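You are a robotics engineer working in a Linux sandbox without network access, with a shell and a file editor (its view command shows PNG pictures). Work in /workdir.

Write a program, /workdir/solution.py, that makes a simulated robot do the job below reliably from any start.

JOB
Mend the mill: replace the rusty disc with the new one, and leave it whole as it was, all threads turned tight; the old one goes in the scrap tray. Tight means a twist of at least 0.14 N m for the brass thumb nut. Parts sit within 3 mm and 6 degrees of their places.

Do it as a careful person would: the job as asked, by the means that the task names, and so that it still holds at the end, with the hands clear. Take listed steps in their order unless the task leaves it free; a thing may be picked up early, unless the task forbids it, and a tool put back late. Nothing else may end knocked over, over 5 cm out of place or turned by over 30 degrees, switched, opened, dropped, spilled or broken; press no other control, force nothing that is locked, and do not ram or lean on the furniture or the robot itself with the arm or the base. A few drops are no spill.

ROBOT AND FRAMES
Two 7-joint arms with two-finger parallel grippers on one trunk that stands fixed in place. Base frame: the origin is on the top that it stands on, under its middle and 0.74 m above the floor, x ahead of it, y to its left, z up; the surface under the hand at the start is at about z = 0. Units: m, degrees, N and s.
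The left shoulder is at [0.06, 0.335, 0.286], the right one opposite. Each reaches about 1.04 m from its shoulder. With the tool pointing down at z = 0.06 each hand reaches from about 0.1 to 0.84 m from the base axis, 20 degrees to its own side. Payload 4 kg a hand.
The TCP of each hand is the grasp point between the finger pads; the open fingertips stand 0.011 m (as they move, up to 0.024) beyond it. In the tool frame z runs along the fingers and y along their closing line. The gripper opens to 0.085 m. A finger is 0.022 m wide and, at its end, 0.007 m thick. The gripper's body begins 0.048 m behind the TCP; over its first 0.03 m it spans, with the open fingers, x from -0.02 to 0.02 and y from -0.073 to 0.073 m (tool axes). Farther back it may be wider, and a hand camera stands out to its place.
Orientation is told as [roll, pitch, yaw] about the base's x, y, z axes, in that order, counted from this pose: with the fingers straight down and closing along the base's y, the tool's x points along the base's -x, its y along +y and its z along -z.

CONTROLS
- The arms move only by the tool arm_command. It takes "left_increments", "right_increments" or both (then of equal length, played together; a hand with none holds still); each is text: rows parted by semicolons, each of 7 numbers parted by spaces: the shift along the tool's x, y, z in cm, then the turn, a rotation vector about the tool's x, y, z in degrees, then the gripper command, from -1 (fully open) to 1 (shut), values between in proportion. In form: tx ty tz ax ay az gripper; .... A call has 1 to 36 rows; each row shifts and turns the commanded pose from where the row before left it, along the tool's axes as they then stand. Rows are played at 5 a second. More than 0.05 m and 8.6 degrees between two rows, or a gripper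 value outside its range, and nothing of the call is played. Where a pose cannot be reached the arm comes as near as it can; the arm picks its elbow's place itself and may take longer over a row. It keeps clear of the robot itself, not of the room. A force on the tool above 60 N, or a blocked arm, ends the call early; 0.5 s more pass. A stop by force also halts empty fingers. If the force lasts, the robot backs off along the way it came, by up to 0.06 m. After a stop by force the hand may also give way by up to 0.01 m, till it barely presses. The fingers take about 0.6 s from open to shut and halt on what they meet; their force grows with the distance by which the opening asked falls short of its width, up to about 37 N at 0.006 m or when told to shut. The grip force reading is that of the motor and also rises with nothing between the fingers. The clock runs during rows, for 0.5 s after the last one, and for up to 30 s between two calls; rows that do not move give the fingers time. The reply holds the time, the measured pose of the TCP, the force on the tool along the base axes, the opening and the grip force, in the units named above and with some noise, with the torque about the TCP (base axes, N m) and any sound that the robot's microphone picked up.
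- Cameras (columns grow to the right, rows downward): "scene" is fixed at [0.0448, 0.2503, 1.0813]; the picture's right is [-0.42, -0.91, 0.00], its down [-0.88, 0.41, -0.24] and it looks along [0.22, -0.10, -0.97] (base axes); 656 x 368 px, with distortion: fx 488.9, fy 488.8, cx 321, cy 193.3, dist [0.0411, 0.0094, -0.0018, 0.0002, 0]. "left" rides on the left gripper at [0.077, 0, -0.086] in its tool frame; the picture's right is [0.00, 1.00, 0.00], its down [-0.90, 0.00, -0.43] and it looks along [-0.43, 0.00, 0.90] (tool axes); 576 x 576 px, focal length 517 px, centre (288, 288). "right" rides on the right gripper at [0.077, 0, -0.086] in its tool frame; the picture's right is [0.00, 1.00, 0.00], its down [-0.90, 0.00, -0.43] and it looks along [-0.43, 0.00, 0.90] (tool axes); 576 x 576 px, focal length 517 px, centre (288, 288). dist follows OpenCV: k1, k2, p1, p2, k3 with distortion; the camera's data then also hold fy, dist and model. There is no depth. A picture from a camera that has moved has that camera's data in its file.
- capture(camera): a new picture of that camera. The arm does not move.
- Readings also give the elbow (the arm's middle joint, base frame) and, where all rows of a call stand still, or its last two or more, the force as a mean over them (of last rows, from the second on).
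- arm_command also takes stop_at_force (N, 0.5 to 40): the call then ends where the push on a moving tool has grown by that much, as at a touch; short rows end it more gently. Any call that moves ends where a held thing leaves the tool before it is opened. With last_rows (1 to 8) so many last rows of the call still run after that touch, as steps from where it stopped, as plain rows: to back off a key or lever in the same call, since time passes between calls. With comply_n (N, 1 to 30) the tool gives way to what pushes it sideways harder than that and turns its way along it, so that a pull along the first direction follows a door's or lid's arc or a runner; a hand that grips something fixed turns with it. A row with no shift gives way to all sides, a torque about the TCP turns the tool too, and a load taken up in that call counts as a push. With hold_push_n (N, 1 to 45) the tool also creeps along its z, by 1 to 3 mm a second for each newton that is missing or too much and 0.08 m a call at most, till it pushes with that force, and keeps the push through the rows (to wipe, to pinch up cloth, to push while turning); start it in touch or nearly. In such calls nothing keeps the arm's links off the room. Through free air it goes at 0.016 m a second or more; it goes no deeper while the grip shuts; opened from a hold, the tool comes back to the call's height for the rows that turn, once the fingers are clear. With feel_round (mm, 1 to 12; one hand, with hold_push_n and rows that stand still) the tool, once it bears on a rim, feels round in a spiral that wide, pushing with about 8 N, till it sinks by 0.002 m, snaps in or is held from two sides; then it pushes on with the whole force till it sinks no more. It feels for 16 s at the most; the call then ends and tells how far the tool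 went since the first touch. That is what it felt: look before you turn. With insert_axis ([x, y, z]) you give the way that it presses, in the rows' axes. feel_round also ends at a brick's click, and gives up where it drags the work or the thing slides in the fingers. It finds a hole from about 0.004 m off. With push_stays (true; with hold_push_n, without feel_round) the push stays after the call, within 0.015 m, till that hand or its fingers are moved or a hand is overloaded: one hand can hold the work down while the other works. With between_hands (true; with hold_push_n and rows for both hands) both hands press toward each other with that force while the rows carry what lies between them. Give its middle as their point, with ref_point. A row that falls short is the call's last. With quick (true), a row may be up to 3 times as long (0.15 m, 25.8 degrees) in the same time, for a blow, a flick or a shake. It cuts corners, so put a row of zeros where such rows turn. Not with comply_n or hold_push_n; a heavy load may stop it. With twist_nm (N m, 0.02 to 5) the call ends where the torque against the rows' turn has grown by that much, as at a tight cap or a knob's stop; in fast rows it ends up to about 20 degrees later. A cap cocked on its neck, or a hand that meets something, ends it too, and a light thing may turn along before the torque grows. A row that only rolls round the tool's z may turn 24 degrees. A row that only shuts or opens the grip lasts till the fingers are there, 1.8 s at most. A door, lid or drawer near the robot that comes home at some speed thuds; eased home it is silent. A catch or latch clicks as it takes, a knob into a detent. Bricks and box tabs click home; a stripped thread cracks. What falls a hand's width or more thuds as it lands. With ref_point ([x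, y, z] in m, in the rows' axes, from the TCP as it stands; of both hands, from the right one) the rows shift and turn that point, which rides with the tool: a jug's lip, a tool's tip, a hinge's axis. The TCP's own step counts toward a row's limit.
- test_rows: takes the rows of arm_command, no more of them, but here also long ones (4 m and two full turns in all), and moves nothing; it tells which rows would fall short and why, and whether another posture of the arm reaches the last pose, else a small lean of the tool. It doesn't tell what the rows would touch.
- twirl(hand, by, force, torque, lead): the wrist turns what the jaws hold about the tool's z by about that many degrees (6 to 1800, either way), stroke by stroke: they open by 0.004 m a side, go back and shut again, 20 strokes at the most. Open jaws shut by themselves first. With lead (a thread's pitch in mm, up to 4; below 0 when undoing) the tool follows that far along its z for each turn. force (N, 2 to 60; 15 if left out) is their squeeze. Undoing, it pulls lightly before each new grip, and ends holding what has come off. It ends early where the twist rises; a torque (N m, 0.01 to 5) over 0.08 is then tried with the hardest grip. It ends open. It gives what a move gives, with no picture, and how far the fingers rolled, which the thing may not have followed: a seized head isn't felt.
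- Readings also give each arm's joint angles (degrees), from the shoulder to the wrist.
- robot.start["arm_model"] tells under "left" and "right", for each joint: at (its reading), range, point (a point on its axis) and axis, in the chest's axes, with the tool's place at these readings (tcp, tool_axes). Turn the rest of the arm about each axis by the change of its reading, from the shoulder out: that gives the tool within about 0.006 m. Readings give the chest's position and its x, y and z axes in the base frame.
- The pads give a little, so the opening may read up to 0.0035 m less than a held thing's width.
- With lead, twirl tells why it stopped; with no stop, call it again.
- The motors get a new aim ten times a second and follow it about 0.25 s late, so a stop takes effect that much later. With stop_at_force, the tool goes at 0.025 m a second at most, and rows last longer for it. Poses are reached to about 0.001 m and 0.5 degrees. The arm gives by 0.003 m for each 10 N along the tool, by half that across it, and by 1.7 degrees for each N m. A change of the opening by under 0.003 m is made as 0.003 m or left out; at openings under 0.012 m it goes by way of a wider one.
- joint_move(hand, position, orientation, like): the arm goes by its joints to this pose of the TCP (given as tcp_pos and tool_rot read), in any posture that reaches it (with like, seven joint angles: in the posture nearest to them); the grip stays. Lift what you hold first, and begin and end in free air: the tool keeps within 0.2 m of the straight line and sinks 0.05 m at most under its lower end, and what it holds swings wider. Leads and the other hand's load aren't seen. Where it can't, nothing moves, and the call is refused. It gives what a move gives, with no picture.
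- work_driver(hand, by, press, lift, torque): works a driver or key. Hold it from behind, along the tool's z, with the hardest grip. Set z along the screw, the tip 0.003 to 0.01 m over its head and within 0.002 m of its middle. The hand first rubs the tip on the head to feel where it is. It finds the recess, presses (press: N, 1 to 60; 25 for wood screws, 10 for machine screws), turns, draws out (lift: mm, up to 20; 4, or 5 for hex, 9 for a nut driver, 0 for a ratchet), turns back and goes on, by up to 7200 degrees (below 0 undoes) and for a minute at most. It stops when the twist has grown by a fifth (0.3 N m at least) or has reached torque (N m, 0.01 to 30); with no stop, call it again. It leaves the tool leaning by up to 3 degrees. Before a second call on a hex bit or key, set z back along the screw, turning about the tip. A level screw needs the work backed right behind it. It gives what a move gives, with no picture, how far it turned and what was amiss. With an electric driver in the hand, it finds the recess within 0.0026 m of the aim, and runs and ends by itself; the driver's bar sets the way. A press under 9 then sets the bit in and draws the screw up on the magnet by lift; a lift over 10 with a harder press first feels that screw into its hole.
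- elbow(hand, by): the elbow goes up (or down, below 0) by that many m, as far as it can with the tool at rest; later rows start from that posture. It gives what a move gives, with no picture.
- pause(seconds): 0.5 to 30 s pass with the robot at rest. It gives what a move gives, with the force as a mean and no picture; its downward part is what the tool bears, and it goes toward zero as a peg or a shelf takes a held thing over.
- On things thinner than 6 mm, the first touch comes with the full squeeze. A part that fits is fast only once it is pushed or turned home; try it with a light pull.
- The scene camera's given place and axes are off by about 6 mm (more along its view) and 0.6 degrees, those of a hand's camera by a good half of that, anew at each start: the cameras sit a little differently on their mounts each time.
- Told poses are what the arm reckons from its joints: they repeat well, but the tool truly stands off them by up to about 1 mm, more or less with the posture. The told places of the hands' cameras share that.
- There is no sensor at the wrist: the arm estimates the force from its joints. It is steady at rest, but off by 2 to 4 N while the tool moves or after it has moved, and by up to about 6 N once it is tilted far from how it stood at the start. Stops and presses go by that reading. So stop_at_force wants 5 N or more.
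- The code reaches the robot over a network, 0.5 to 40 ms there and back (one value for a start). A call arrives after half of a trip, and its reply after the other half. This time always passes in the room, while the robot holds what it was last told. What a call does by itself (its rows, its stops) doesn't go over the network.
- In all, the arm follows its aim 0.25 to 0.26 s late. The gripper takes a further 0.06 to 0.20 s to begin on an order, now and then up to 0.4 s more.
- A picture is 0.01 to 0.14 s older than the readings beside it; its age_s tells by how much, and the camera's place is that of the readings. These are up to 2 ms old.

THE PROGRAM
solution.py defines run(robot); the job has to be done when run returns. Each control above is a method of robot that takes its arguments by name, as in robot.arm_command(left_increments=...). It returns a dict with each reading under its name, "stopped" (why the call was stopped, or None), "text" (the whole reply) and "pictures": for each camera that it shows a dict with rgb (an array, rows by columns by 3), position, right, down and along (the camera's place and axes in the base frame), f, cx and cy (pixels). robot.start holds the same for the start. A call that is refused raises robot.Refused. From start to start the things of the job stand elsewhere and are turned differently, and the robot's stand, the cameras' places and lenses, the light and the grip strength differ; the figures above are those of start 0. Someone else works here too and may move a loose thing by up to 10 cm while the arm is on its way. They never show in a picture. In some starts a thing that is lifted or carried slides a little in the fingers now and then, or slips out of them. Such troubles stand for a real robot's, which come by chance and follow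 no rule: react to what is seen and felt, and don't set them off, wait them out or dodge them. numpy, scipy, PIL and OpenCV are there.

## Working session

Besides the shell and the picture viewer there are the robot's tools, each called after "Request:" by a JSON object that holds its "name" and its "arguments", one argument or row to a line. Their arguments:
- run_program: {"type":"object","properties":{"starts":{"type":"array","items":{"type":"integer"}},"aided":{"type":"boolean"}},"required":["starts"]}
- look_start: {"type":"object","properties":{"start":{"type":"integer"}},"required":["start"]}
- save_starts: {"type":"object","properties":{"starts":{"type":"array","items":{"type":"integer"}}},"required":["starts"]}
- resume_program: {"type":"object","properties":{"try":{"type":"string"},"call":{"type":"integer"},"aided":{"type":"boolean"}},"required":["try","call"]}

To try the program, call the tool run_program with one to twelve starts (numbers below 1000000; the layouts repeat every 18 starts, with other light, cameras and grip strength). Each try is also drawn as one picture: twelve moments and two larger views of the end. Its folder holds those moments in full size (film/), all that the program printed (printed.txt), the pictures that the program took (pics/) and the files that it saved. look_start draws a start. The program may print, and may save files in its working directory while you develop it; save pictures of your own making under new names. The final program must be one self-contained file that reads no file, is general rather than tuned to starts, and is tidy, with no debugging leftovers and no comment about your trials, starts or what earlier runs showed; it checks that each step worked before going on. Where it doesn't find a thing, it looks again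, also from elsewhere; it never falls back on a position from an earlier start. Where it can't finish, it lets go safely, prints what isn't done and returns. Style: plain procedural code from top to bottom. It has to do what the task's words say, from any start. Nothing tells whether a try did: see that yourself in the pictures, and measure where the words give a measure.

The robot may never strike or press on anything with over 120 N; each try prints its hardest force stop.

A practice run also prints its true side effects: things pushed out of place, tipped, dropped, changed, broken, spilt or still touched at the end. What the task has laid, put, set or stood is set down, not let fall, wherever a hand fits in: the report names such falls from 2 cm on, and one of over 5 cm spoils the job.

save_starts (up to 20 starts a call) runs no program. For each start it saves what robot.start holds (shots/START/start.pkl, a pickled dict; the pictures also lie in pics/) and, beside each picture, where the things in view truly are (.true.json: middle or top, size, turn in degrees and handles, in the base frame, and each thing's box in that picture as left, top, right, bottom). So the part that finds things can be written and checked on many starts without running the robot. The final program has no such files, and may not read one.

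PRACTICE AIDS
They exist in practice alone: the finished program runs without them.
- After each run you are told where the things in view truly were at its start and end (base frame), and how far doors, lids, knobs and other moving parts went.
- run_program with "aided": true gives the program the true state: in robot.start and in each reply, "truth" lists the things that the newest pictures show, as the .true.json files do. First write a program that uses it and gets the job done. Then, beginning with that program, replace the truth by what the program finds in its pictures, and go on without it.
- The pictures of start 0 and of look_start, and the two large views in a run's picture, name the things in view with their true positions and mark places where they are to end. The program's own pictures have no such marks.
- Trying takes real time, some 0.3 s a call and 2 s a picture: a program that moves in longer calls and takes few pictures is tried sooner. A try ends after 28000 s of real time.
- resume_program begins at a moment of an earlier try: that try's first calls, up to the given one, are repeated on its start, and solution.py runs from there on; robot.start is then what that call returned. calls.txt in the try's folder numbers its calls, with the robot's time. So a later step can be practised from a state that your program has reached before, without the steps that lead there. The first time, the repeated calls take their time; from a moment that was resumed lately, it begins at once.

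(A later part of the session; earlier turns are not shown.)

```bash
cd /workdir; ls; wc -l w/s1.py w/s2.py w/s3.py; cat w/build.sh; cat w/s3.py
```

```text
pics
runs
shots
solution.py
start0
w
  419 w/s1.py
  377 w/s2.py
  561 w/s3.py
 1357 total
#!/bin/bash
# build.sh [extra files...] : solution.py = program + extras
cd /workdir; cat w/s1.py w/s2.py w/s3.py "$@" > solution.py; python3 -c "import ast;ast.parse(open('solution.py').read())" && python3 -c "exec(open('solution.py').read())" && wc -l solution.py


# ---------------------------------------------------------------- finding things

# How high a part's origin lies when it sits on a base. The nut's is where its thread begins.
SEATS = {'nut': {'mill': 0.114}, 'crank': {'mill': 0.055, 'rest': 0.015},
         'old disc': {'mill': 0.05, 'tray': 0.004}, 'new disc': {'mill': 0.05}}
NUT_TIGHT = 0.107
FOUND = 0.55


def look(camera):
    """A new view. A part in that hand is measured anew and then masked like the fingers."""
    view = make_view(camera, STATE['robot'].capture(camera=camera)['pictures'][camera])
    name = load_of(camera)
    if name:
        measure_load(view, name)
        blank_out(view, outward(STATE['at'][name], SHAPES[name]['skin']))
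    pixels = project(view, TABLE_GRID)
    tint = sample(cv2.blur(view['tint'], (5, 5)), pixels)
    STATE['bare'] |= (abs(tint) < 0.1).all(-1) & (sample(view['free'], pixels) > 0.9)
    return view


def measure_load(view, name):
    """Finds how the part lies in the fingers; it can slide and pivot only in the plane of the pads."""
    tool, held = tool_pose(view['camera']), STATE['load']['held']
    views = [dict(view, told=np.linalg.inv(tool) @ view['told'], maps={})]
    slack = np.array([0.002, 0.0005, 0.002, 1, 4, 3 if name == 'crank' else 0.3])
    fits = [refine(views, name, held, slack, (10, 6, 4, 3, 2))]
    if fits[0][1] < 0.7:
        jitter = RANDOM.normal(size=(4000, 6)) * slack * [2, 1, 2, 1, 3, 2]
        grip_point = pose_of(HOLDS[name][1] * UP)
        trials = nudged(held @ grip_point, jitter[:, :3], jitter[:, 3:]) @ np.linalg.inv(grip_point)
        pose, quality = search(views, name, trials, slack)
        fits.append((pose, quality - 0.08))
    pose, quality = best_of(fits)
    if quality > 0.4:
        STATE['load']['held'] = pose
    STATE['at'][name] = tool @ STATE['load']['held']


def seat_of(name):
    """What a thing sits on properly, if anything."""
    pose = STATE['at'][name]
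    for base, height in SEATS.get(name, {}).items():
        below = height - NUT_TIGHT if name == 'nut' else 0
        if (base in STATE['at'] and apart(pose, STATE['at'][base]) < (0.025 if base == 'tray' else 0.005)
                and -0.003 - below < pose[2, 3] - height < 0.003 and tilt_of(pose) < 7):
            return base
    return 'table' if abs(pose[2, 3]) < 0.003 and tilt_of(pose) < 5 else None


def slack_on(name, seat):
    """How far a thing can be off its expected pose on that seat (m, degrees)."""
    yaw = 5 if name in ('crank', 'rest', 'tray') else 0
    if seat in ('table', 'tray'):
        return [0.005, 0.005, 0.001 if name == 'mill' else 0, 0, 0, yaw]
    if seat and name == 'crank':
        return [0.002, 0.002, 0.001, 2, 2, yaw]
    if seat:
        return [0.0003, 0.0003, 0.003 if name == 'nut' else 0.0003, 0, 0, 0]
    return [0.003, 0.003, 0.003, 4, 4, 4]


def remember(name, pose):
    """Notes a thing's pose; what sits on it goes along. Heights count from the foot of the mill."""
    if name == 'mill':
        pose = nudged(pose, -pose[2, 3] * UP)
    for part in [p for p in SEATS if p in STATE['at'] and seat_of(p) == name]:
        STATE['at'][part] = pose @ np.linalg.inv(STATE['at'][name]) @ STATE['at'][part]
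    STATE['at'][name] = pose


def track(view, name, least=0.45):
    """Measures a thing where it is expected and tells whether it is there."""
    expected, slack = STATE['at'][name], np.array(slack_on(name, seat_of(name)))
    pose, quality = refine([view], name, expected, slack)
    if quality < 0.7:
        jitter = RANDOM.normal(size=(600, 6)) * slack
        trials = nudged(expected, jitter[:, :3], jitter[:, 3:])
        if name == 'crank':
            trials = np.vstack([trials, expected @ pose_of(turn=np.outer(np.arange(0, 360, 3), UP))])
        other, better = search([view], name, trials, slack)
        if better > quality + 0.08:
            pose, quality = other, better
    there = quality > 0.7 or (quality > least and colour_match(view, name, pose[None])[0] > 0.3)
    if there:
        remember(name, pose)
    return there


def expect(view, name, least=0.45):
    if not track(view, name, least):
        STATE['sure'].discard(name)
        raise Trouble(f'the {name} is not where it was')


def grid_round(middle, reach, step, heights=(0.0,)):
    line = np.arange(-reach, reach, step)
    return np.stack(np.meshgrid(middle[0] + line, middle[1] + line, heights), -1).reshape(-1, 3)


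def fallen_poses(views, name, middle, reach):
    """Trial poses, turned any way, that put a part where the views show its colour."""
    colour, anchors = next(iter(SHAPES[name]['colours'].items()))
    step = max(SHAPES[name]['grain'], reach / 70)
    points = grid_round(middle, reach, step, np.arange(0.003, 0.15, step)).reshape(-1, 1, 3)
    shows, sees = np.zeros((2, len(points)))
    for view in views:
        for some in np.array_split(np.arange(len(points)), len(points) // 30000 + 1):
            pixels = project(view, points[some])
            shows[some] += sample(coarse_maps(view, name, 1)[1][colour], pixels)[:, 0]
            sees[some] += sample(view['free'], pixels)[:, 0]
    points = points[shows > np.maximum(0.6 * sees, 0.5 * len(views)), 0]
    if not len(points):
        return np.zeros((0, 4, 4))
    count = 120000
    turns = Rotation.from_quat(RANDOM.normal(size=(count, 4))).as_rotvec(degrees=True)
    turns[::2, :2] *= 0.2
    poses = pose_of(RANDOM.choice(points, count), turns) @ pose_of(-RANDOM.choice(anchors, count))
    lowest = (poses[:, 2, :3] @ SHAPES[name]['skin'][::7].T).min(1) + poses[:, 2, 3]
    in_mill = np.linalg.norm(poses[:, :2, 3] - STATE['at']['mill'][:2, 3], axis=1) < 0.15
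    return poses[(lowest > -0.006) & ((lowest < 0.02) | in_mill)]


def find(views, name, middle, reach):
    """The best fit of a thing near a place: on one of its seats, standing on the table or fallen."""
    spots = grid_round(middle, reach, SHAPES[name]['grain'])
    turned = slack_on(name, 'table')[5] > 0
    trials = {'table': pose_of(spots, np.outer(RANDOM.uniform(0, 360 * turned, len(spots)), UP))}
    for base, height in SEATS.get(name, {}).items():
        if base in STATE['at'] and base != 'tray':
            yaw, sink = (a.ravel() for a in np.meshgrid(np.arange(0, 360 * turned + 1, 3),
                                                        [0, 0.003, 0.007] if name == 'nut' else [0]))
            trials[base] = STATE['at'][base] @ pose_of(np.outer(height - sink, UP), np.outer(yaw, UP))
    fits = []
    for seat, poses in trials.items():
        pose, quality = search(views, name, poses, slack_on(name, seat))
        # Down in the bowl, which mirrors the rust, little more than half of the old disc's outline shows.
        fits.append((pose, quality / (0.6 if (name, seat) == ('old disc', 'mill') else 1)))
    if name in STATE['handled'] and best_of(fits)[1] < 0.75:
        poses = fallen_poses(views, name, middle, reach)
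        if len(poses):
            pose, quality = search(views, name, poses, [0.005, 0.005, 0.005, 12, 12, 12])
            fits.append((pose, quality - 0.06))
    return best_of(fits)


def viewpoint(hand, spot, distance, roll):
    """A pose from which the hand's camera looks down on a spot, leaning only if that is hard to reach."""
    down = pointing_down(hand, spot * [1, 1, 0], roll)
    axis = towards(heading(spot - STATE['shoulder'][hand]) - 90)
    tools = backed_off(nudged(down, turn=np.outer(np.arange(-30, 50, 5), axis)), distance)
    highest = [raised(tool, 0.24) for tool in tools]
    return tools[(strain(hand, tools) + strain(hand, np.array(highest))).argmin()]


def nearest_hand(spot):
    costs = {hand: np.linalg.norm((spot - STATE['shoulder'][hand])[:2]) + hindrance(hand, spot)
             + strain(hand, viewpoint(hand, spot, 0.22, 0)) for hand in SIDE}
    return STATE['load'].get('hand') or min(costs, key=costs.get)


def look_round(hand, spot, distance):
    """Three views of a spot from different sides."""
    make_room(hand, spot)
    if not load_of(hand):
        set_jaws(hand, WIDE)
    views = []
    for roll in np.copysign(110, posture(hand, STATE['aim'][hand])[-1]) * np.array([1, 0, -1]):
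        cross_over(hand, viewpoint(hand, spot, distance, roll))
        views.append(look(hand))
    return views


def overviews():
    """Ever more views of the whole table: the fixed camera's, then those of each hand."""
    yield [look('scene')]
    for x, y in ((0.34, 0.3), (0.34, -0.12), (0.55, -0.1)):
        spot = np.array([x, y, 0])
        yield look_round(nearest_hand(spot), spot, 0.36)


def on_table(pose):
    """Whether there is bare table round this place, as there is round anything real."""
    distance = np.linalg.norm(TABLE_GRID - pose[:3, 3] * [1, 1, 0], axis=-1)
    around = STATE['bare'][(distance > 0.1) & (distance < 0.16)]
    return around.sum() > 200


def glimpse(views, name):
    """Notes about where a thing is, if one of the views shows it."""
    fits = [find([view], name, (0.5, 0.05), 0.6) for view in views]
    fits = [(pose, quality) for pose, quality in fits if quality > FOUND and on_table(pose)]
    if fits:
        remember(name, best_of(fits)[0])
    return bool(fits)


def examine_mill(hand):
    """Measures the mill's axis by its rim and its yaw by its handle; the first time also the camera."""
    spot = STATE['at']['mill'][:3, 3]
    views = look_round(hand, spot, 0.34)
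    if hand not in STATE['calibrated']:
        views += look_round(hand, spot, 0.21)
        if not calibrate(views, pose_of(grid_round(spot, 0.12, 0.006, np.arange(-0.012, 0.013, 0.004)))):
            return False
        STATE['calibrated'].add(hand)
    pose, quality = find(views, 'mill', spot, 0.15)
    if quality < FOUND:
        return False
    trials, slack = nudged(pose, turn=np.outer(np.arange(0, 360, 2), UP)), [0, 0, 0, 0, 0, 5]
    pose, quality = best_of(search([view], 'handle', trials, slack) for view in views)
    if quality > 0.4:
        remember('mill', refine(views, 'handle', pose, slack)[0])
    return quality > 0.4


def ready(hand):
    if hand not in STATE['calibrated'] and not examine_mill(hand):
        raise Trouble(f'the {hand} hand cannot make out the mill')


def examine(name):
    """Looks for a thing from close by, round the place where it was last."""
    for _ in range(3):
        spot = STATE['at'][name][:3, 3].copy()
        hand = nearest_hand(spot)
        if name == 'mill':
            found = examine_mill(hand)
        else:
            ready(hand)
            pose, quality = find(look_round(hand, spot, 0.16 + min(spot[2], 0.07)), name, spot, 0.15)
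            found = quality > 0.4
            if found:
                remember(name, pose)
        if not found or apart(STATE['at'][name], pose_of(spot)) < 0.04:
            break
    return found


def locate(name):
    """Makes sure where a thing is: where it was last, else wherever it shows."""
    if name not in {'table', *STATE['sure']}:
        if not examine(name) and not any(glimpse(views, name) and examine(name) for views in overviews()):
            raise Stuck(f'the {name} was not found')
        STATE['sure'].add(name)


def find_crank():
    """Measures which way the crank points on the mill. The nut and the old disc are on its axis."""
    locate('mill')
    mill = STATE['at']['mill']
    trials = mill @ pose_of(SEATS['crank']['mill'] * UP, np.outer(np.arange(0, 360, 2), UP))
    views = look_round(nearest_hand(mill[:3, 3]), mill[:3, 3], 0.21)
    crank, quality = search(views, 'crank', trials, slack_on('crank', 'mill'))
    if quality < 0.4:
        raise Trouble('the crank was not found on the mill')
    STATE['crank yaw'] = wrapped(heading(crank[:3, 0]) - heading(mill[:3, 0]))
    STATE['at'].update({'crank': crank, 'nut': nudged(mill, NUT_TIGHT * UP),
                        'old disc': nudged(mill, SEATS['old disc']['mill'] * UP)})
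    STATE['sure'].update(['nut', 'crank', 'old disc'])


def survey():
    """Finds everything that the job needs before anything is touched."""
    wanted = ['mill', 'new disc', 'tray', 'rest']
    for views in overviews():
        wanted = [name for name in wanted if name not in STATE['at'] and not glimpse(views, name)]
        if not wanted:
            return find_crank()
    raise Trouble(f'the {wanted[0]} was not found')


# ---------------------------------------------------------------- handling parts

PITCH = 0.00125
HALF_STROKE = 122
TCP_OVER_NUT = 0.029
TWIST = 0.16


def reach_for(hand, name, grip):
    """Brings the open fingers round a part, looking at it on the way and once they are there."""
    ready(hand)
    make_room(hand, STATE['at'][name][:3, 3])
    cross_over(hand, backed_off(STATE['at'][name] @ grip, 0.08))
    set_jaws(hand, OPEN)
    creep(hand, backed_off(STATE['at'][name] @ grip, 0.08))
    view, seat = look(hand), seat_of(name)
    if seat in ('mill', 'rest'):
        expect(view, seat)
    if seat != 'mill' or 'disc' not in name:
        expect(view, name, 0.25)
        creep(hand, STATE['at'][name] @ grip, 0.0015)
        expect(look(hand), name, 0.25)
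    creep(hand, STATE['at'][name] @ grip, 0.0015)


def take_hold(hand, name):
    STATE['handled'].add(name)
    set_jaws(hand, HOLDS[name][0] - 0.01)
    if abs(opening_of(hand) - HOLDS[name][0] + 0.001) > 0.004:
        raise Trouble(f'the fingers did not get a proper hold of the {name}')
    STATE['load'] = {'hand': hand, 'name': name, 'held': np.linalg.inv(tool_pose(hand)) @ STATE['at'][name]}


def let_go(hand):
    STATE['load'] = {}
    set_jaws(hand, OPEN)


def over_nut(hand, roll, rise=0.0):
    """The tool's pose for turning the nut on the spindle."""
    position = STATE['at']['mill'][:3, 3] + (STATE['at']['nut'][2, 3] + TCP_OVER_NUT + rise) * UP
    return pointing_down(hand, position, roll)


def reach_for_nut(roll):
    hand = min(SIDE, key=lambda hand: strain(hand, over_nut(hand, 0)) + hindrance(hand, STATE['at']['nut'][:3, 3]))
    reach_for(hand, 'nut', np.linalg.inv(STATE['at']['nut']) @ over_nut(hand, roll))
    return hand


def roll_round_nut(hand, roll):
    """Rolls the open fingers round the nut, by way of the middle of the wrist's range."""
    play(hand, way(hand, [over_nut(hand, 0)], 0.03))
    arrive(hand, over_nut(hand, roll))


def watch_nut(hand):
    """Measures anew where the mill stands and how high the nut is on its thread."""
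    view = look(hand)
    expect(view, 'mill')
    STATE['at']['nut'] = nudged(STATE['at']['mill'], STATE['at']['nut'][2, 3] * UP)
    expect(view, 'nut', 0.25)
    return STATE['at']['nut'][2, 3]


def unscrew():
    """Turns the nut off the spindle, stroke by stroke. Returns the hand that then holds it."""
    hand = reach_for_nut(-HALF_STROKE)
    for stroke in range(16):
        height = watch_nut(hand)
        arrive(hand, over_nut(hand, -HALF_STROKE), within=0.0015)
        rise = PITCH * 2 * HALF_STROKE / 360
        near_end = height + rise > SEATS['nut']['mill'] - 0.002 or stroke > 8
        middle, turned = over_nut(hand, 0, rise / 2), over_nut(hand, HALF_STROKE - 50, rise)
        pulled, lifted = (over_nut(hand, HALF_STROKE, rise + pull) for pull in (0.0018, 0.009))
        back = over_nut(hand, HALF_STROKE, rise)
        pressed = [over_nut(hand, turn - HALF_STROKE, -0.003) for turn in (0, 30)]
        take_hold(hand, 'nut')
        # Pressing down keeps the mill from turning along while a tight nut is broken loose.
        tight = stroke == 0 and not near_end
        stops = (pressed if tight else []) + [middle] + ([turned, pulled] if near_end else []) + [back]
        if not play(hand, way(hand, stops, 0.001)):
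            raise Trouble('the nut does not turn')
        if near_end and move(hand, lifted, 0.001, stop_at_force=6) and track(look(hand), 'mill'):
            return hand
        move(hand, back, 0.002)
        let_go(hand)
        STATE['at']['nut'] = nudged(STATE['at']['mill'], min(height + rise, SEATS['nut']['mill']) * UP)
        roll_round_nut(hand, -HALF_STROKE)
    raise Trouble('the nut does not come off')


def pick_up(name, base):
    """Takes a part in a grip that suits where it goes next. Returns that base, or a stop on the way."""
    if name == 'nut' and seat_of('nut') == 'mill':
        unscrew()
        return base
    hand, grip, stop = plan_move(name, base)
    reach_for(hand, name, grip)
    take_hold(hand, name)
    return stop


def set_down(base):
    """Sets the part in the hand down on a base, lets go of it and backs off."""
    hand, name = STATE['load']['hand'], STATE['load']['name']
    top = 0.0 if base == 'table' else SHAPES[base]['skin'][:, 2].max()

    def best_place():
        grip = np.linalg.inv(STATE['load']['held'])
        poses, costs = easiest(hand, *places(name, base), grip[None], obstacles(without=name))
        if costs[0] >= NO_GO:
            raise Trouble(f'the {name} cannot be set on the {base} in this grip')
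        return poses[0]

    def tool_for(pose):
        return pose @ np.linalg.inv(STATE['load']['held'])

    cross_over(hand, STATE['aim'][hand])
    look(hand)
    place = best_place()
    make_room(hand, place[:3, 3])
    cross_over(hand, tool_for(place))
    for attempt in range(5):
        view = look(hand)
        if base in ('mill', 'rest'):
            before = STATE['at'][base]
            expect(view, base)
            place = STATE['at'][base] @ np.linalg.inv(before) @ place
        aside = towards(120 * attempt) * (0.0012 if attempt > 1 else 0)
        entry = nudged(place, aside + (max(top - place[2, 3], 0) + 0.005) * UP)
        creep(hand, tool_for(entry), 0.0009)
        move(hand, tool_for(nudged(place, aside - 0.004 * UP)), 0.003, stop_at_force=6)
        if STATE['at'][name][2, 3] - place[2, 3] < 0.0022:
            break
        cross_over(hand, tool_for(place))
    else:
        raise Trouble(f'the {name} does not go onto the {base}')
    let_go(hand)
    STATE['at'][name] = place
    creep(hand, backed_off(STATE['aim'][hand], 0.08))
    view = look(hand)
    if base != 'table':
        expect(view, base)
    if not track(view, name):
        STATE['sure'].discard(name)


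def recover(name, trouble):
    """After a mishap: distrusts what may have moved, and backs an empty hand off."""
    print(f'Trying again: {trouble}.')
    hand = STATE['working']
    if hand and not load_of(hand):
        STATE['sure'] -= {name, 'mill'}
        set_jaws(hand, OPEN)
        if STATE['aim'][hand][2, 3] < 0.17:
            move(hand, backed_off(STATE['aim'][hand], 0.06), 0.005, stop_at_force=10)


def insist(name, step, *details):
    """Does a step on the named thing, and does it anew after a mishap. Returns what the step returns."""
    for _ in range(4):
        try:
            return step(*details)
        except Trouble as trouble:
            recover(name, trouble)
    raise Stuck(f'there is too much trouble with the {name}')


def in_place(name, base):
    """Whether a part sits on the base; on the mill, the crank also has to point as it did."""
    if (name, base) == ('crank', 'mill'):
        yaw = heading(STATE['at'][name][:3, 0]) - heading(STATE['at'][base][:3, 0])
        return seat_of(name) == base and abs(wrapped(yaw - STATE['crank yaw'])) < 3
    return seat_of(name) == base


def bring(name, base):
    """Moves a part onto a base or the table, and sees that it sits there."""
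    if (name, base) == ('crank', 'mill'):
        # Only a look from all sides tells whether the mill has been turned meanwhile.
        STATE['sure'].discard('mill')
    failures = 0
    for _ in range(10):
        try:
            locate('mill')
            if STATE['load']:
                failures += 1
                stop = refuge(name, base) if failures > 1 else base
            else:
                failures = 0
                locate(base)
                locate(name)
                if in_place(name, base):
                    return
                stop = pick_up(name, base)
            locate(stop)
            set_down(stop)
        except Trouble as trouble:
            recover(name, trouble)
    raise Stuck(f'the {name} could not be put on the {base}')


def run_down(hand):
    """Turns the nut down its thread; tells whether it has come to its seat and withstands the twist there."""
    resists = False
    for _ in range(12):
        reply = STATE['robot'].twirl(hand=hand, by=30 if resists else 360, lead=PITCH / MM, torque=TWIST)
        STATE['reply'] = reply
        STATE['aim'][hand], STATE['jaws'][hand] = tool_pose(hand), opening_of(hand)
        resisted, resists = resists, 'rose to the torque' in (reply['stopped'] or '')
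        set_jaws(hand, OPEN)
        height = watch_nut(hand)
        roll_round_nut(hand, 60)
        if resisted and resists and abs(reply['fingers rolled']) < 8:
            return height < NUT_TIGHT + 0.0015
    return False


def tighten():
    """Screws the nut on and tells whether it has become tight."""
    bring('nut', 'mill')
    hand = reach_for_nut(60)
    tight = run_down(hand)
    if tight:
        # A last turn in the hardest grip, pressing down so that the mill stays put.
        set_jaws(hand, 0.0)
        if not play(hand, way(hand, [over_nut(hand, roll, -0.003) for roll in (60, 50, 40, 40)], 0.001)):
            raise Trouble('the last turn of the nut was cut short')
        set_jaws(hand, OPEN)
        watch_nut(hand)
    creep(hand, backed_off(STATE['aim'][hand], 0.08))
    return tight


def fasten_nut():
    """Turns the nut tight. One that jams or does not take the thread is taken off and started anew."""
    for _ in range(3):
        if insist('nut', tighten):
            return
        bring('nut', 'table')
    raise Stuck('the nut does not get tight')


def withdraw():
    """Lowers what is still held until it rests, lets go of it and takes the hand clear."""
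    hand = STATE['working']
    if load_of(hand):
        move(hand, nudged(STATE['aim'][hand], -STATE['aim'][hand][2, 3] * UP), 0.005, stop_at_force=6)
    let_go(hand)
    park(hand, [pose[:3, 3] for pose in STATE['at'].values()])


# ---------------------------------------------------------------- the job

def begin(robot):
    start = robot.start
    STATE.update({'robot': robot, 'reply': start, 'at': {}, 'sure': set(), 'load': {}, 'working': None,
                  'calibrated': set(), 'handled': set(), 'missed': {hand: [] for hand in SIDE},
                  'table tint': {}, 'bare': np.zeros(TABLE_GRID.shape[:2], bool),
                  'mount': {camera: np.eye(4) for camera in ('scene', *SIDE)}})
    STATE['aim'] = {hand: tool_pose(hand) for hand in SIDE}
    STATE['jaws'] = {hand: min(opening_of(hand), WIDE) for hand in SIDE}
    STATE['shoulder'] = {hand: np.add(start['chest position'], start['arm_model'][hand]['point'][1])
                         for hand in SIDE}


def run(robot):
    begin(robot)
    moves = [('nut', 'table'), ('crank', 'rest'), ('old disc', 'tray'),
             ('new disc', 'mill'), ('crank', 'mill'), ('nut', 'mill')]
    try:
        insist('mill', survey)
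        while moves:
            bring(*moves[0])
            moves.pop(0)
        fasten_nut()
        print('The mill is mended.')
    except (Stuck, robot.Refused) as reason:
        undone = [f'{name} to the {base}' for name, base in moves] + ['nut turned tight']
        print(f'Stopped: {reason}. Not done: {", ".join(undone)}.')
    if STATE['at'] and STATE['working']:
        try:
            insist('mill', withdraw)
        except (Stuck, robot.Refused):
            print(f'The {STATE["working"]} hand could not be taken clear.')
```

```bash
cd /workdir; cat w/s2.py
```

```text
# ---------------------------------------------------------------- arms

DOWN = pose_of(turn=(0, 180, 0))
SIDE = {'left': 1, 'right': -1}
OPEN, WIDE = 0.042, 0.085
UPPER_ARM, FOREARM, WRIST_TO_TCP = 0.42, 0.314, 0.31

# The round piece by which a part is gripped: its width, the height of the grip point on
# the part's axis, and how far the fingertips reach past that point.
HOLDS = {'nut': (0.030, 0.0113, 0.006), 'crank': (0.0254, 0.042, 0.0107),
         'old disc': (0.0176, 0.04, 0.0137), 'new disc': (0.0176, 0.04, 0.0137)}


def opening_of(hand):
    return STATE['reply'][f'{hand}_grip_width']


def tool_pose(hand):
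    turn = Rotation.from_euler('xyz', STATE['reply'][f'{hand}_tool_rot'], degrees=True)
    return pose_of(STATE['reply'][f'{hand}_tcp_pos'], turn.as_rotvec(degrees=True)) @ DOWN


def load_of(hand):
    """The name of the part in this hand, if there is one."""
    return STATE['load']['name'] if STATE['load'].get('hand') == hand else None


def wrist_of(hand, tools):
    """From the shoulder to the wrist."""
    return tools[..., :3, 3] - WRIST_TO_TCP * tools[..., :3, 2] - STATE['shoulder'][hand]


def posture(hand, tools):
    """The angles that put the tool at these poses with the elbow straight up.

    They are the arm's swing, the bends of shoulder and elbow, and the wrist's twist, bend and roll.
    """
    def corner(a, b, opposite):
        return np.degrees(np.arccos(np.clip((a ** 2 + b ** 2 - opposite ** 2) / (2 * a * b), -1, 1)))

    wrist = wrist_of(hand, tools)
    span, swing = np.linalg.norm(wrist, axis=-1), heading(wrist)
    shoulder = np.degrees(np.arccos(wrist[..., 2] / span)) - corner(UPPER_ARM, span, FOREARM)
    elbow = 180 - corner(UPPER_ARM, FOREARM, span)
    forearm = pose_of(turn=swing[..., None] * UP) @ pose_of(turn=(shoulder + elbow)[..., None] * LEFT)
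    rest = np.swapaxes(forearm, -1, -2) @ tools
    return np.array([swing, shoulder, elbow, heading(rest[..., :3, 2]), tilt_of(rest), heading(rest[..., 2, :3])])


def route(hand, start, goal):
    """25 poses that the tool passes when the joints turn evenly from the start to the goal."""
    swing, shoulder, elbow, twist, bend, roll = np.linspace(posture(hand, start), posture(hand, goal), 25).T
    tools = pose_of(STATE['shoulder'][hand])
    for angle, axis, length in ((swing, UP, 0), (shoulder, LEFT, UPPER_ARM), (elbow, LEFT, FOREARM),
                                (twist, UP, 0), (bend, LEFT, WRIST_TO_TCP), (180 - roll, UP, 0)):
        tools = tools @ pose_of(turn=np.outer(angle, axis)) @ pose_of(length * UP)
    return tools


def pointing_down(hand, position, roll):
    """The upright tool at a position, with the wrist rolled that far from the middle of its range."""
    yaw = heading(position - STATE['shoulder'][hand]) - 180 + roll
    return pose_of(position, yaw * UP) @ DOWN


def way(hand, goals, pace):
    """Poses on straight lines from the hand's aim through the goals, one for each row."""
    poses = [STATE['aim'][hand]]
    for goal in goals:
        shift = (goal - poses[-1])[:3, 3]
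        turn = Rotation.from_matrix(goal[:3, :3] @ poses[-1][:3, :3].T).as_rotvec(degrees=True)
        count = int(max(np.linalg.norm(shift) / pace, np.linalg.norm(turn) / 8.4)) + 1
        shares = np.arange(1, count + 1)[:, None] / count
        poses += list(nudged(poses[-1], shares * shift, shares * turn))
    return poses[1:]


def rows_for(hand, poses):
    """The rows that lead through the poses, and the aim that they end at."""
    aim, rows = STATE['aim'][hand], []
    for pose in poses:
        step = np.linalg.inv(aim) @ pose
        shift = np.round(100 * step[:3, 3], 2)
        turn = np.round(Rotation.from_matrix(step[:3, :3]).as_rotvec(degrees=True), 1)
        aim = aim @ pose_of(shift / 100, turn)
        rows.append(' '.join(f'{v:.3f}' for v in (*shift, *turn, 1 - 2 * STATE['jaws'][hand] / WIDE)))
    return rows, aim


def in_reach(hand, goals):
    """Asks the robot whether the hand can go down to each of the goals in turn."""
    poses = [STATE['aim'][hand]]
    for goal in goals:
        poses += [*route(hand, poses[-1], raised(goal, 0.18))[6::6], goal, raised(goal, 0.18)]
    try:
        reply = STATE['robot'].test_rows(**{f'{hand}_increments': ';'.join(rows_for(hand, poses[1:])[0])})
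    except STATE['robot'].Refused:
        return False
    return 'every row is in reach' in reply['text']


def follow(hand, reply, aim):
    """Takes in the reply to a move and tells whether nothing stopped the hand. Notices a lost load."""
    STATE['reply'] = reply
    STATE['aim'][hand] = tool_pose(hand) if reply['stopped'] else aim
    name = load_of(hand)
    if name:
        STATE['at'][name] = tool_pose(hand) @ STATE['load']['held']
        if opening_of(hand) < HOLDS[name][0] - 0.005 or 'left the tool' in (reply['stopped'] or ''):
            STATE['load'] = {}
            raise Trouble(f'the {name} slipped out of the fingers')
    return not reply['stopped']


def play(hand, poses, **guard):
    """Moves through the poses and tells whether nothing stopped the hand."""
    for first in range(0, len(poses), 36):
        rows, aim = rows_for(hand, poses[first:first + 36])
        if not follow(hand, STATE['robot'].arm_command(**{f'{hand}_increments': ';'.join(rows)}, **guard), aim):
            return False
    return True


def set_jaws(hand, opening):
    if opening != STATE['jaws'][hand]:
        STATE['jaws'][hand] = opening
        play(hand, [STATE['aim'][hand]])


def move(hand, goal, pace=0.03, **guard):
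    """Moves straight to the goal and comes to rest there; tells whether nothing stopped the hand."""
    return play(hand, [*way(hand, [goal], pace), goal], **guard)


def check_arrival(hand, goal, unhindered):
    """How far the tool is off the goal, provided that it got there at all."""
    miss = (tool_pose(hand) - goal)[:3, 3]
    askew = Rotation.from_matrix(tool_pose(hand)[:3, :3].T @ goal[:3, :3]).magnitude()
    if not unhindered or np.linalg.norm(miss) > 0.012 or np.degrees(askew) > 6:
        STATE['aim'][hand] = tool_pose(hand)
        STATE['missed'][hand].append(goal)
        raise Trouble(f'the {hand} hand was held up on its way')
    return miss


def arrive(hand, goal, pace=0.03, within=0.003, **guard):
    """Moves straight to the goal and makes sure that the tool is there."""
    miss = check_arrival(hand, goal, move(hand, goal, pace, **guard))
    for _ in range(3):
        if np.linalg.norm(miss) > within:
            STATE['aim'][hand] = nudged(STATE['aim'][hand], 0.7 * miss)
            miss = check_arrival(hand, goal, move(hand, goal))


def swing_to(hand, goal):
    """Goes to the goal by the joints, which keeps the elbow up and so clear of walls and the other arm."""
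    side = SIDE[hand]
    joints = np.insert(posture(hand, goal), 2, 0) * [-side, 1, side, 1, side, 1, -side]
    turn = Rotation.from_matrix((goal @ DOWN)[:3, :3]).as_euler('xyz', degrees=True)
    try:
        reply = STATE['robot'].joint_move(hand=hand, position=goal[:3, 3].tolist(), orientation=turn.tolist(),
                                          like=joints.tolist())
    except STATE['robot'].Refused:
        arrive(hand, goal)
    else:
        check_arrival(hand, goal, follow(hand, reply, goal))


def creep(hand, goal, within=0.003):
    """Goes to the goal slowly enough to stop at a touch."""
    arrive(hand, goal, 0.005, within, stop_at_force=10)


def raised(pose, level):
    return nudged(pose, UP * max(0.0, level - pose[2, 3]))


def backed_off(tools, distance):
    return tools @ pose_of([0, 0, -distance])


def bare_table():
    """Which cells of the table's grid have been seen bare."""
    return cv2.medianBlur(np.uint8(STATE['bare']), 5)


def obstacles(without=None):
    """Points on all known things, and on mounds that stand for whatever else is not bare table."""
    skins = {name: outward(pose, SHAPES[name]['skin']) for name, pose in STATE['at'].items()}
    depth = 0.01 * cv2.distanceTransform(1 - bare_table(), cv2.DIST_L2, 5) - 0.01
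    mounds = (TABLE_GRID + np.minimum(1.8 * depth, 0.28)[..., None] * UP)[::2, ::2].reshape(-1, 3)
    mounds = mounds[mounds[:, 2] > 0.01]
    for skin in skins.values():
        mounds = mounds[cKDTree(skin[:, :2]).query(mounds[:, :2], distance_upper_bound=0.04)[0] > 0.04]
    return np.vstack([mounds, *(skin for name, skin in skins.items() if name != without)])


def safe_level(hand, poses):
    """The height of the TCP at which the hand and its load pass over everything along these poses."""
    def cells(points):
        return tuple(np.moveaxis(np.int32(100 * points[..., :2] + 150).clip(0, 299), -1, 0))

    name = load_of(hand)
    body = box_corners(hand_boxes(opening_of(hand))).reshape(-1, 3) + [0, 0, 0.018]
    if name:
        body = np.vstack([body, outward(STATE['load']['held'], SHAPES[name]['skin'])])
    swept, points, skyline = outward(poses, body), obstacles(without=name), np.full((300, 300), 0.05)
    np.maximum.at(skyline, cells(points), points[:, 2])
    skyline = cv2.dilate(skyline, cv2.getStructuringElement(cv2.MORPH_ELLIPSE, (11, 11)))
    return (skyline[cells(swept)] - swept[..., 2] + poses[:, 2:3, 3]).max() + 0.012


def cross_over(hand, goal):
    """Takes the hand to, or over, the goal, passing above everything on the way."""
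    poses = route(hand, STATE['aim'][hand], goal)
    level = safe_level(hand, poses)
    if STATE['aim'][hand][2, 3] < level - 0.002:
        creep(hand, raised(STATE['aim'][hand], level))
    poses[-1] = raised(goal, level)
    poses[:, 2, 3] = np.linspace(STATE['aim'][hand][2, 3], poses[-1, 2, 3], len(poses))
    # In short legs the joints keep the tool near that level.
    lean, length = np.linalg.norm((poses[-1] - poses[0])[:3, 2:], axis=0)
    for leg in np.array_split(poses, int(max(length / 0.25, lean / 0.5)) + 1):
        swing_to(hand, leg[-1])


def other(hand):
    return 'left' if hand == 'right' else 'right'


def parking(hand, work):
    """A place to park a hand clear of the work places, and how much room that leaves.

    It lies no farther out than the shoulder or the things on the table: beyond may be a wall.
    """
    shoulder, side = STATE['shoulder'][hand], SIDE[hand]
    limit = max([side * shoulder[1], *(side * STATE['at'][name][1, 3] + 0.1 for name in STATE['sure'])])
    spots = np.array([shoulder * [1, 1, 0] + 0.3 * towards(side * angle) + 0.38 * UP for angle in range(0, 76, 15)])
    spots = spots[side * spots[:, 1] <= limit]
    room = np.minimum(cKDTree(np.reshape(work, (-1, 3))[:, :2]).query(spots[:, :2])[0], 0.28)
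    return spots[room.argmax()], room.max()


def park(hand, work):
    spot = parking(hand, work)[0]
    if np.linalg.norm(spot - STATE['aim'][hand][:3, 3]) > 0.02:
        cross_over(hand, pointing_down(hand, spot, 0))


def make_room(hand, work):
    """Gets the other hand out of this one's way."""
    if STATE['working'] != hand or apart(STATE['aim'][other(hand)], pose_of(work)) < 0.26:
        park(other(hand), work)
    STATE['working'] = hand


def hindrance(hand, work):
    """What speaks against working there with this hand: a change of hands, and the other one in the way."""
    return 0.5 * (hand != STATE['working']) + excess(0.26, parking(other(hand), work)[1], 0.03)


# ---------------------------------------------------------------- choosing how to grip

NO_GO = 1000.0


def excess(value, limit, unit):
    return (np.maximum(value - limit, 0) / unit) ** 2


def strain(hand, tools):
    """How awkward each tool pose is for the arm; NO_GO and more where it is out of reach."""
    _, shoulder, _, twist, bend, roll = posture(hand, tools)
    span, lean = np.linalg.norm(wrist_of(hand, tools), axis=-1), 180 - tilt_of(tools)
    tips = outward(tools, np.array([[0, 0, 0], [0.105, 0, -0.1], [0, 0, -0.2]]))
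    posts = np.min([np.linalg.norm((tips - post)[..., :2], axis=-1).min(-1)
                    for post in (np.zeros(3), *STATE['shoulder'].values())], axis=0)
    beyond = ((span < 0.248) | (span > 0.728) | (abs(twist) > 100) | (bend > 115) | (abs(roll) > 165)
              | (lean > 66) | (posts < 0.09))
    like_missed = sum(np.linalg.norm((tools - goal) * [1, 1, 1, 3], axis=(-2, -1)) < 0.45
                      for goal in STATE['missed'][hand])
    return (excess(0.3, span, 0.045) + excess(span, 0.66, 0.04) + excess(-5, shoulder, 3.5)
            + excess(abs(twist), 45, 25) + excess(12, bend, 4) + excess(bend, 95, 12)
            + excess(abs(roll), 110, 30) + abs(roll) / 400 + excess(0.17, posts, 0.03) + excess(lean, 0, 30)
            + 3 * like_missed + NO_GO * beyond)


def crowding(tools, points):
    """How near the open hand comes to the points and the table on its way in; NO_GO where it touches."""
    boxes = hand_boxes(OPEN)
    boxes[-2:] += np.array([[-0.005], [0.005]])
    gaps = outward(tools, box_corners(boxes).reshape(-1, 3))[..., 2].min(1)
    points = points[cKDTree(tools[:, :3, 3]).query(points)[0] < 0.2]
    for first in range(0, len(tools) if len(points) else 0, 200):
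        some = slice(first, first + 200)
        x, y, z = np.moveaxis(inward(tools[some], points).astype(np.float32), -1, 0)
        for low, high in boxes.astype(np.float32):
            gap = np.max([low[0] - x, x - high[0], low[1] - y, y - high[1], z - high[2]], axis=0)
            gaps[some] = np.minimum(gaps[some], gap.min(1))
    return excess(0.005, gaps, 0.0015) + NO_GO * (gaps < 0.001)


def grips_of(name):
    """Tool poses in a part's frame that hold it by its round piece, and how unsure each one is."""
    _, height, bite = HOLDS[name]
    spins = np.arange(-180, 180, 15) if name == 'crank' else [0]
    leans = np.arange(-180, 180, 7.5) if name == 'nut' else np.arange(-90, 91, 7.5)
    spin, lean, aside, short = (a.ravel() for a in np.meshgrid(spins, leans, [0, -0.004, 0.004], [0, 0.003]))
    shift = np.column_stack([aside, 0 * aside, bite - short - fingertip(OPEN)])
    grips = (pose_of(height * UP, np.outer(spin, UP)) @ pose_of(turn=np.outer(lean, LEFT))
             @ DOWN @ pose_of(shift))
    return grips, abs(spin) / 60 + np.minimum(abs(lean) / 12, 2.5) + abs(aside) / 0.004 + short / 0.002


def twins(name, pose):
    """The poses in which a part looks the same as in this one."""
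    return pose @ pose_of(turn=np.outer([0] if name == 'crank' else np.arange(0, 360, 15), UP))


def places(name, base):
    """The poses in which a part can be set down on a base or on the table, and how unwelcome each is."""
    if base != 'table':
        yaws = [STATE['crank yaw']] if (name, base) == ('crank', 'mill') else np.arange(0, 360, 15)
        return STATE['at'][base] @ pose_of(SEATS[name][base] * UP, np.outer(yaws, UP)), np.zeros(len(yaws))
    skin, spots = SHAPES[name]['skin'], TABLE_GRID[::4, ::4].reshape(-1, 3)
    room = np.minimum(0.01 * cv2.distanceTransform(bare_table(), cv2.DIST_L2, 5)[::4, ::4].ravel(),
                      cKDTree(obstacles(without=name)[:, :2]).query(spots[:, :2])[0])
    room -= np.linalg.norm(skin[:, :2], axis=1).max()
    dislike = (np.linalg.norm((spots - STATE['at'][name][:3, 3])[:, :2], axis=1) / 0.15
               + excess(0.09, room, 0.02) + NO_GO * (room < 0.025))
    tilts = [0, 90, -90, 180] if name == 'nut' else [0]
    spot, yaw, tilt = (a.ravel() for a in np.meshgrid(np.argsort(dislike)[:16], np.arange(0, 360, 30), tilts))
    poses = pose_of(spots[spot], np.outer(yaw, UP)) @ pose_of(turn=np.outer(tilt, LEFT))
    poses[:, 2, 3] -= outward(poses, skin)[..., 2].min(1)
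    return poses, dislike[spot] + abs(tilt) / 2


def easiest(hand, poses, dislike, grips, points):
    """For each grip the pose of the part that suits the hand best, and what that costs."""
    tools = poses[None] @ grips[:, None]
    costs = strain(hand, tools) + dislike + NO_GO * (strain(hand, backed_off(tools, 0.08)) >= NO_GO)
    order = np.argsort(costs, axis=1)[:, :48]
    rows = np.arange(len(grips))[:, None]
    tools, costs = tools[rows, order], costs[rows, order]
    if (costs < NO_GO).any():
        costs[costs < NO_GO] += crowding(tools[costs < NO_GO], points)
    return poses[order[rows[:, 0], costs.argmin(1)]], costs.min(1)


def refuge(name, base):
    """Where a part can be put down to be gripped anew on its way to the base."""
    return 'table' if name != 'crank' else 'rest' if base == 'mill' else 'mill'


def plan_move(name, base):
    """Chooses a hand and a grip that get the part to the base, or else to a stop on the way there."""
    stops = {refuge(name, base): 20.0, base: 0.0}
    plans = []
    for hand in SIDE:
        grips, doubts = grips_of(name)
        starts, costs = easiest(hand, twins(name, STATE['at'][name]), 0.0, grips, obstacles())
        able = costs < NO_GO
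        starts, grips, costs = starts[able], grips[able], (costs + doubts)[able]
        for stop, detour in stops.items() if able.any() else ():
            ends, more = easiest(hand, *places(name, stop), grips, obstacles(without=name))
            total = costs + more + detour
            plans += [(total[i] + hindrance(hand, [starts[i, :3, 3], ends[i, :3, 3]]),
                       hand, stop, starts[i], ends[i], grips[i]) for i in np.argsort(total)[:12]]
    for total, hand, stop, start, end, grip in sorted(plans, key=lambda plan: plan[0]):
        if total < NO_GO:
            make_room(hand, start[:3, 3])
            if in_reach(hand, [start @ grip, end @ grip]):
                STATE['at'][name] = start
                return hand, grip, stop
    raise Trouble(f'the fingers cannot get at the {name}')
```

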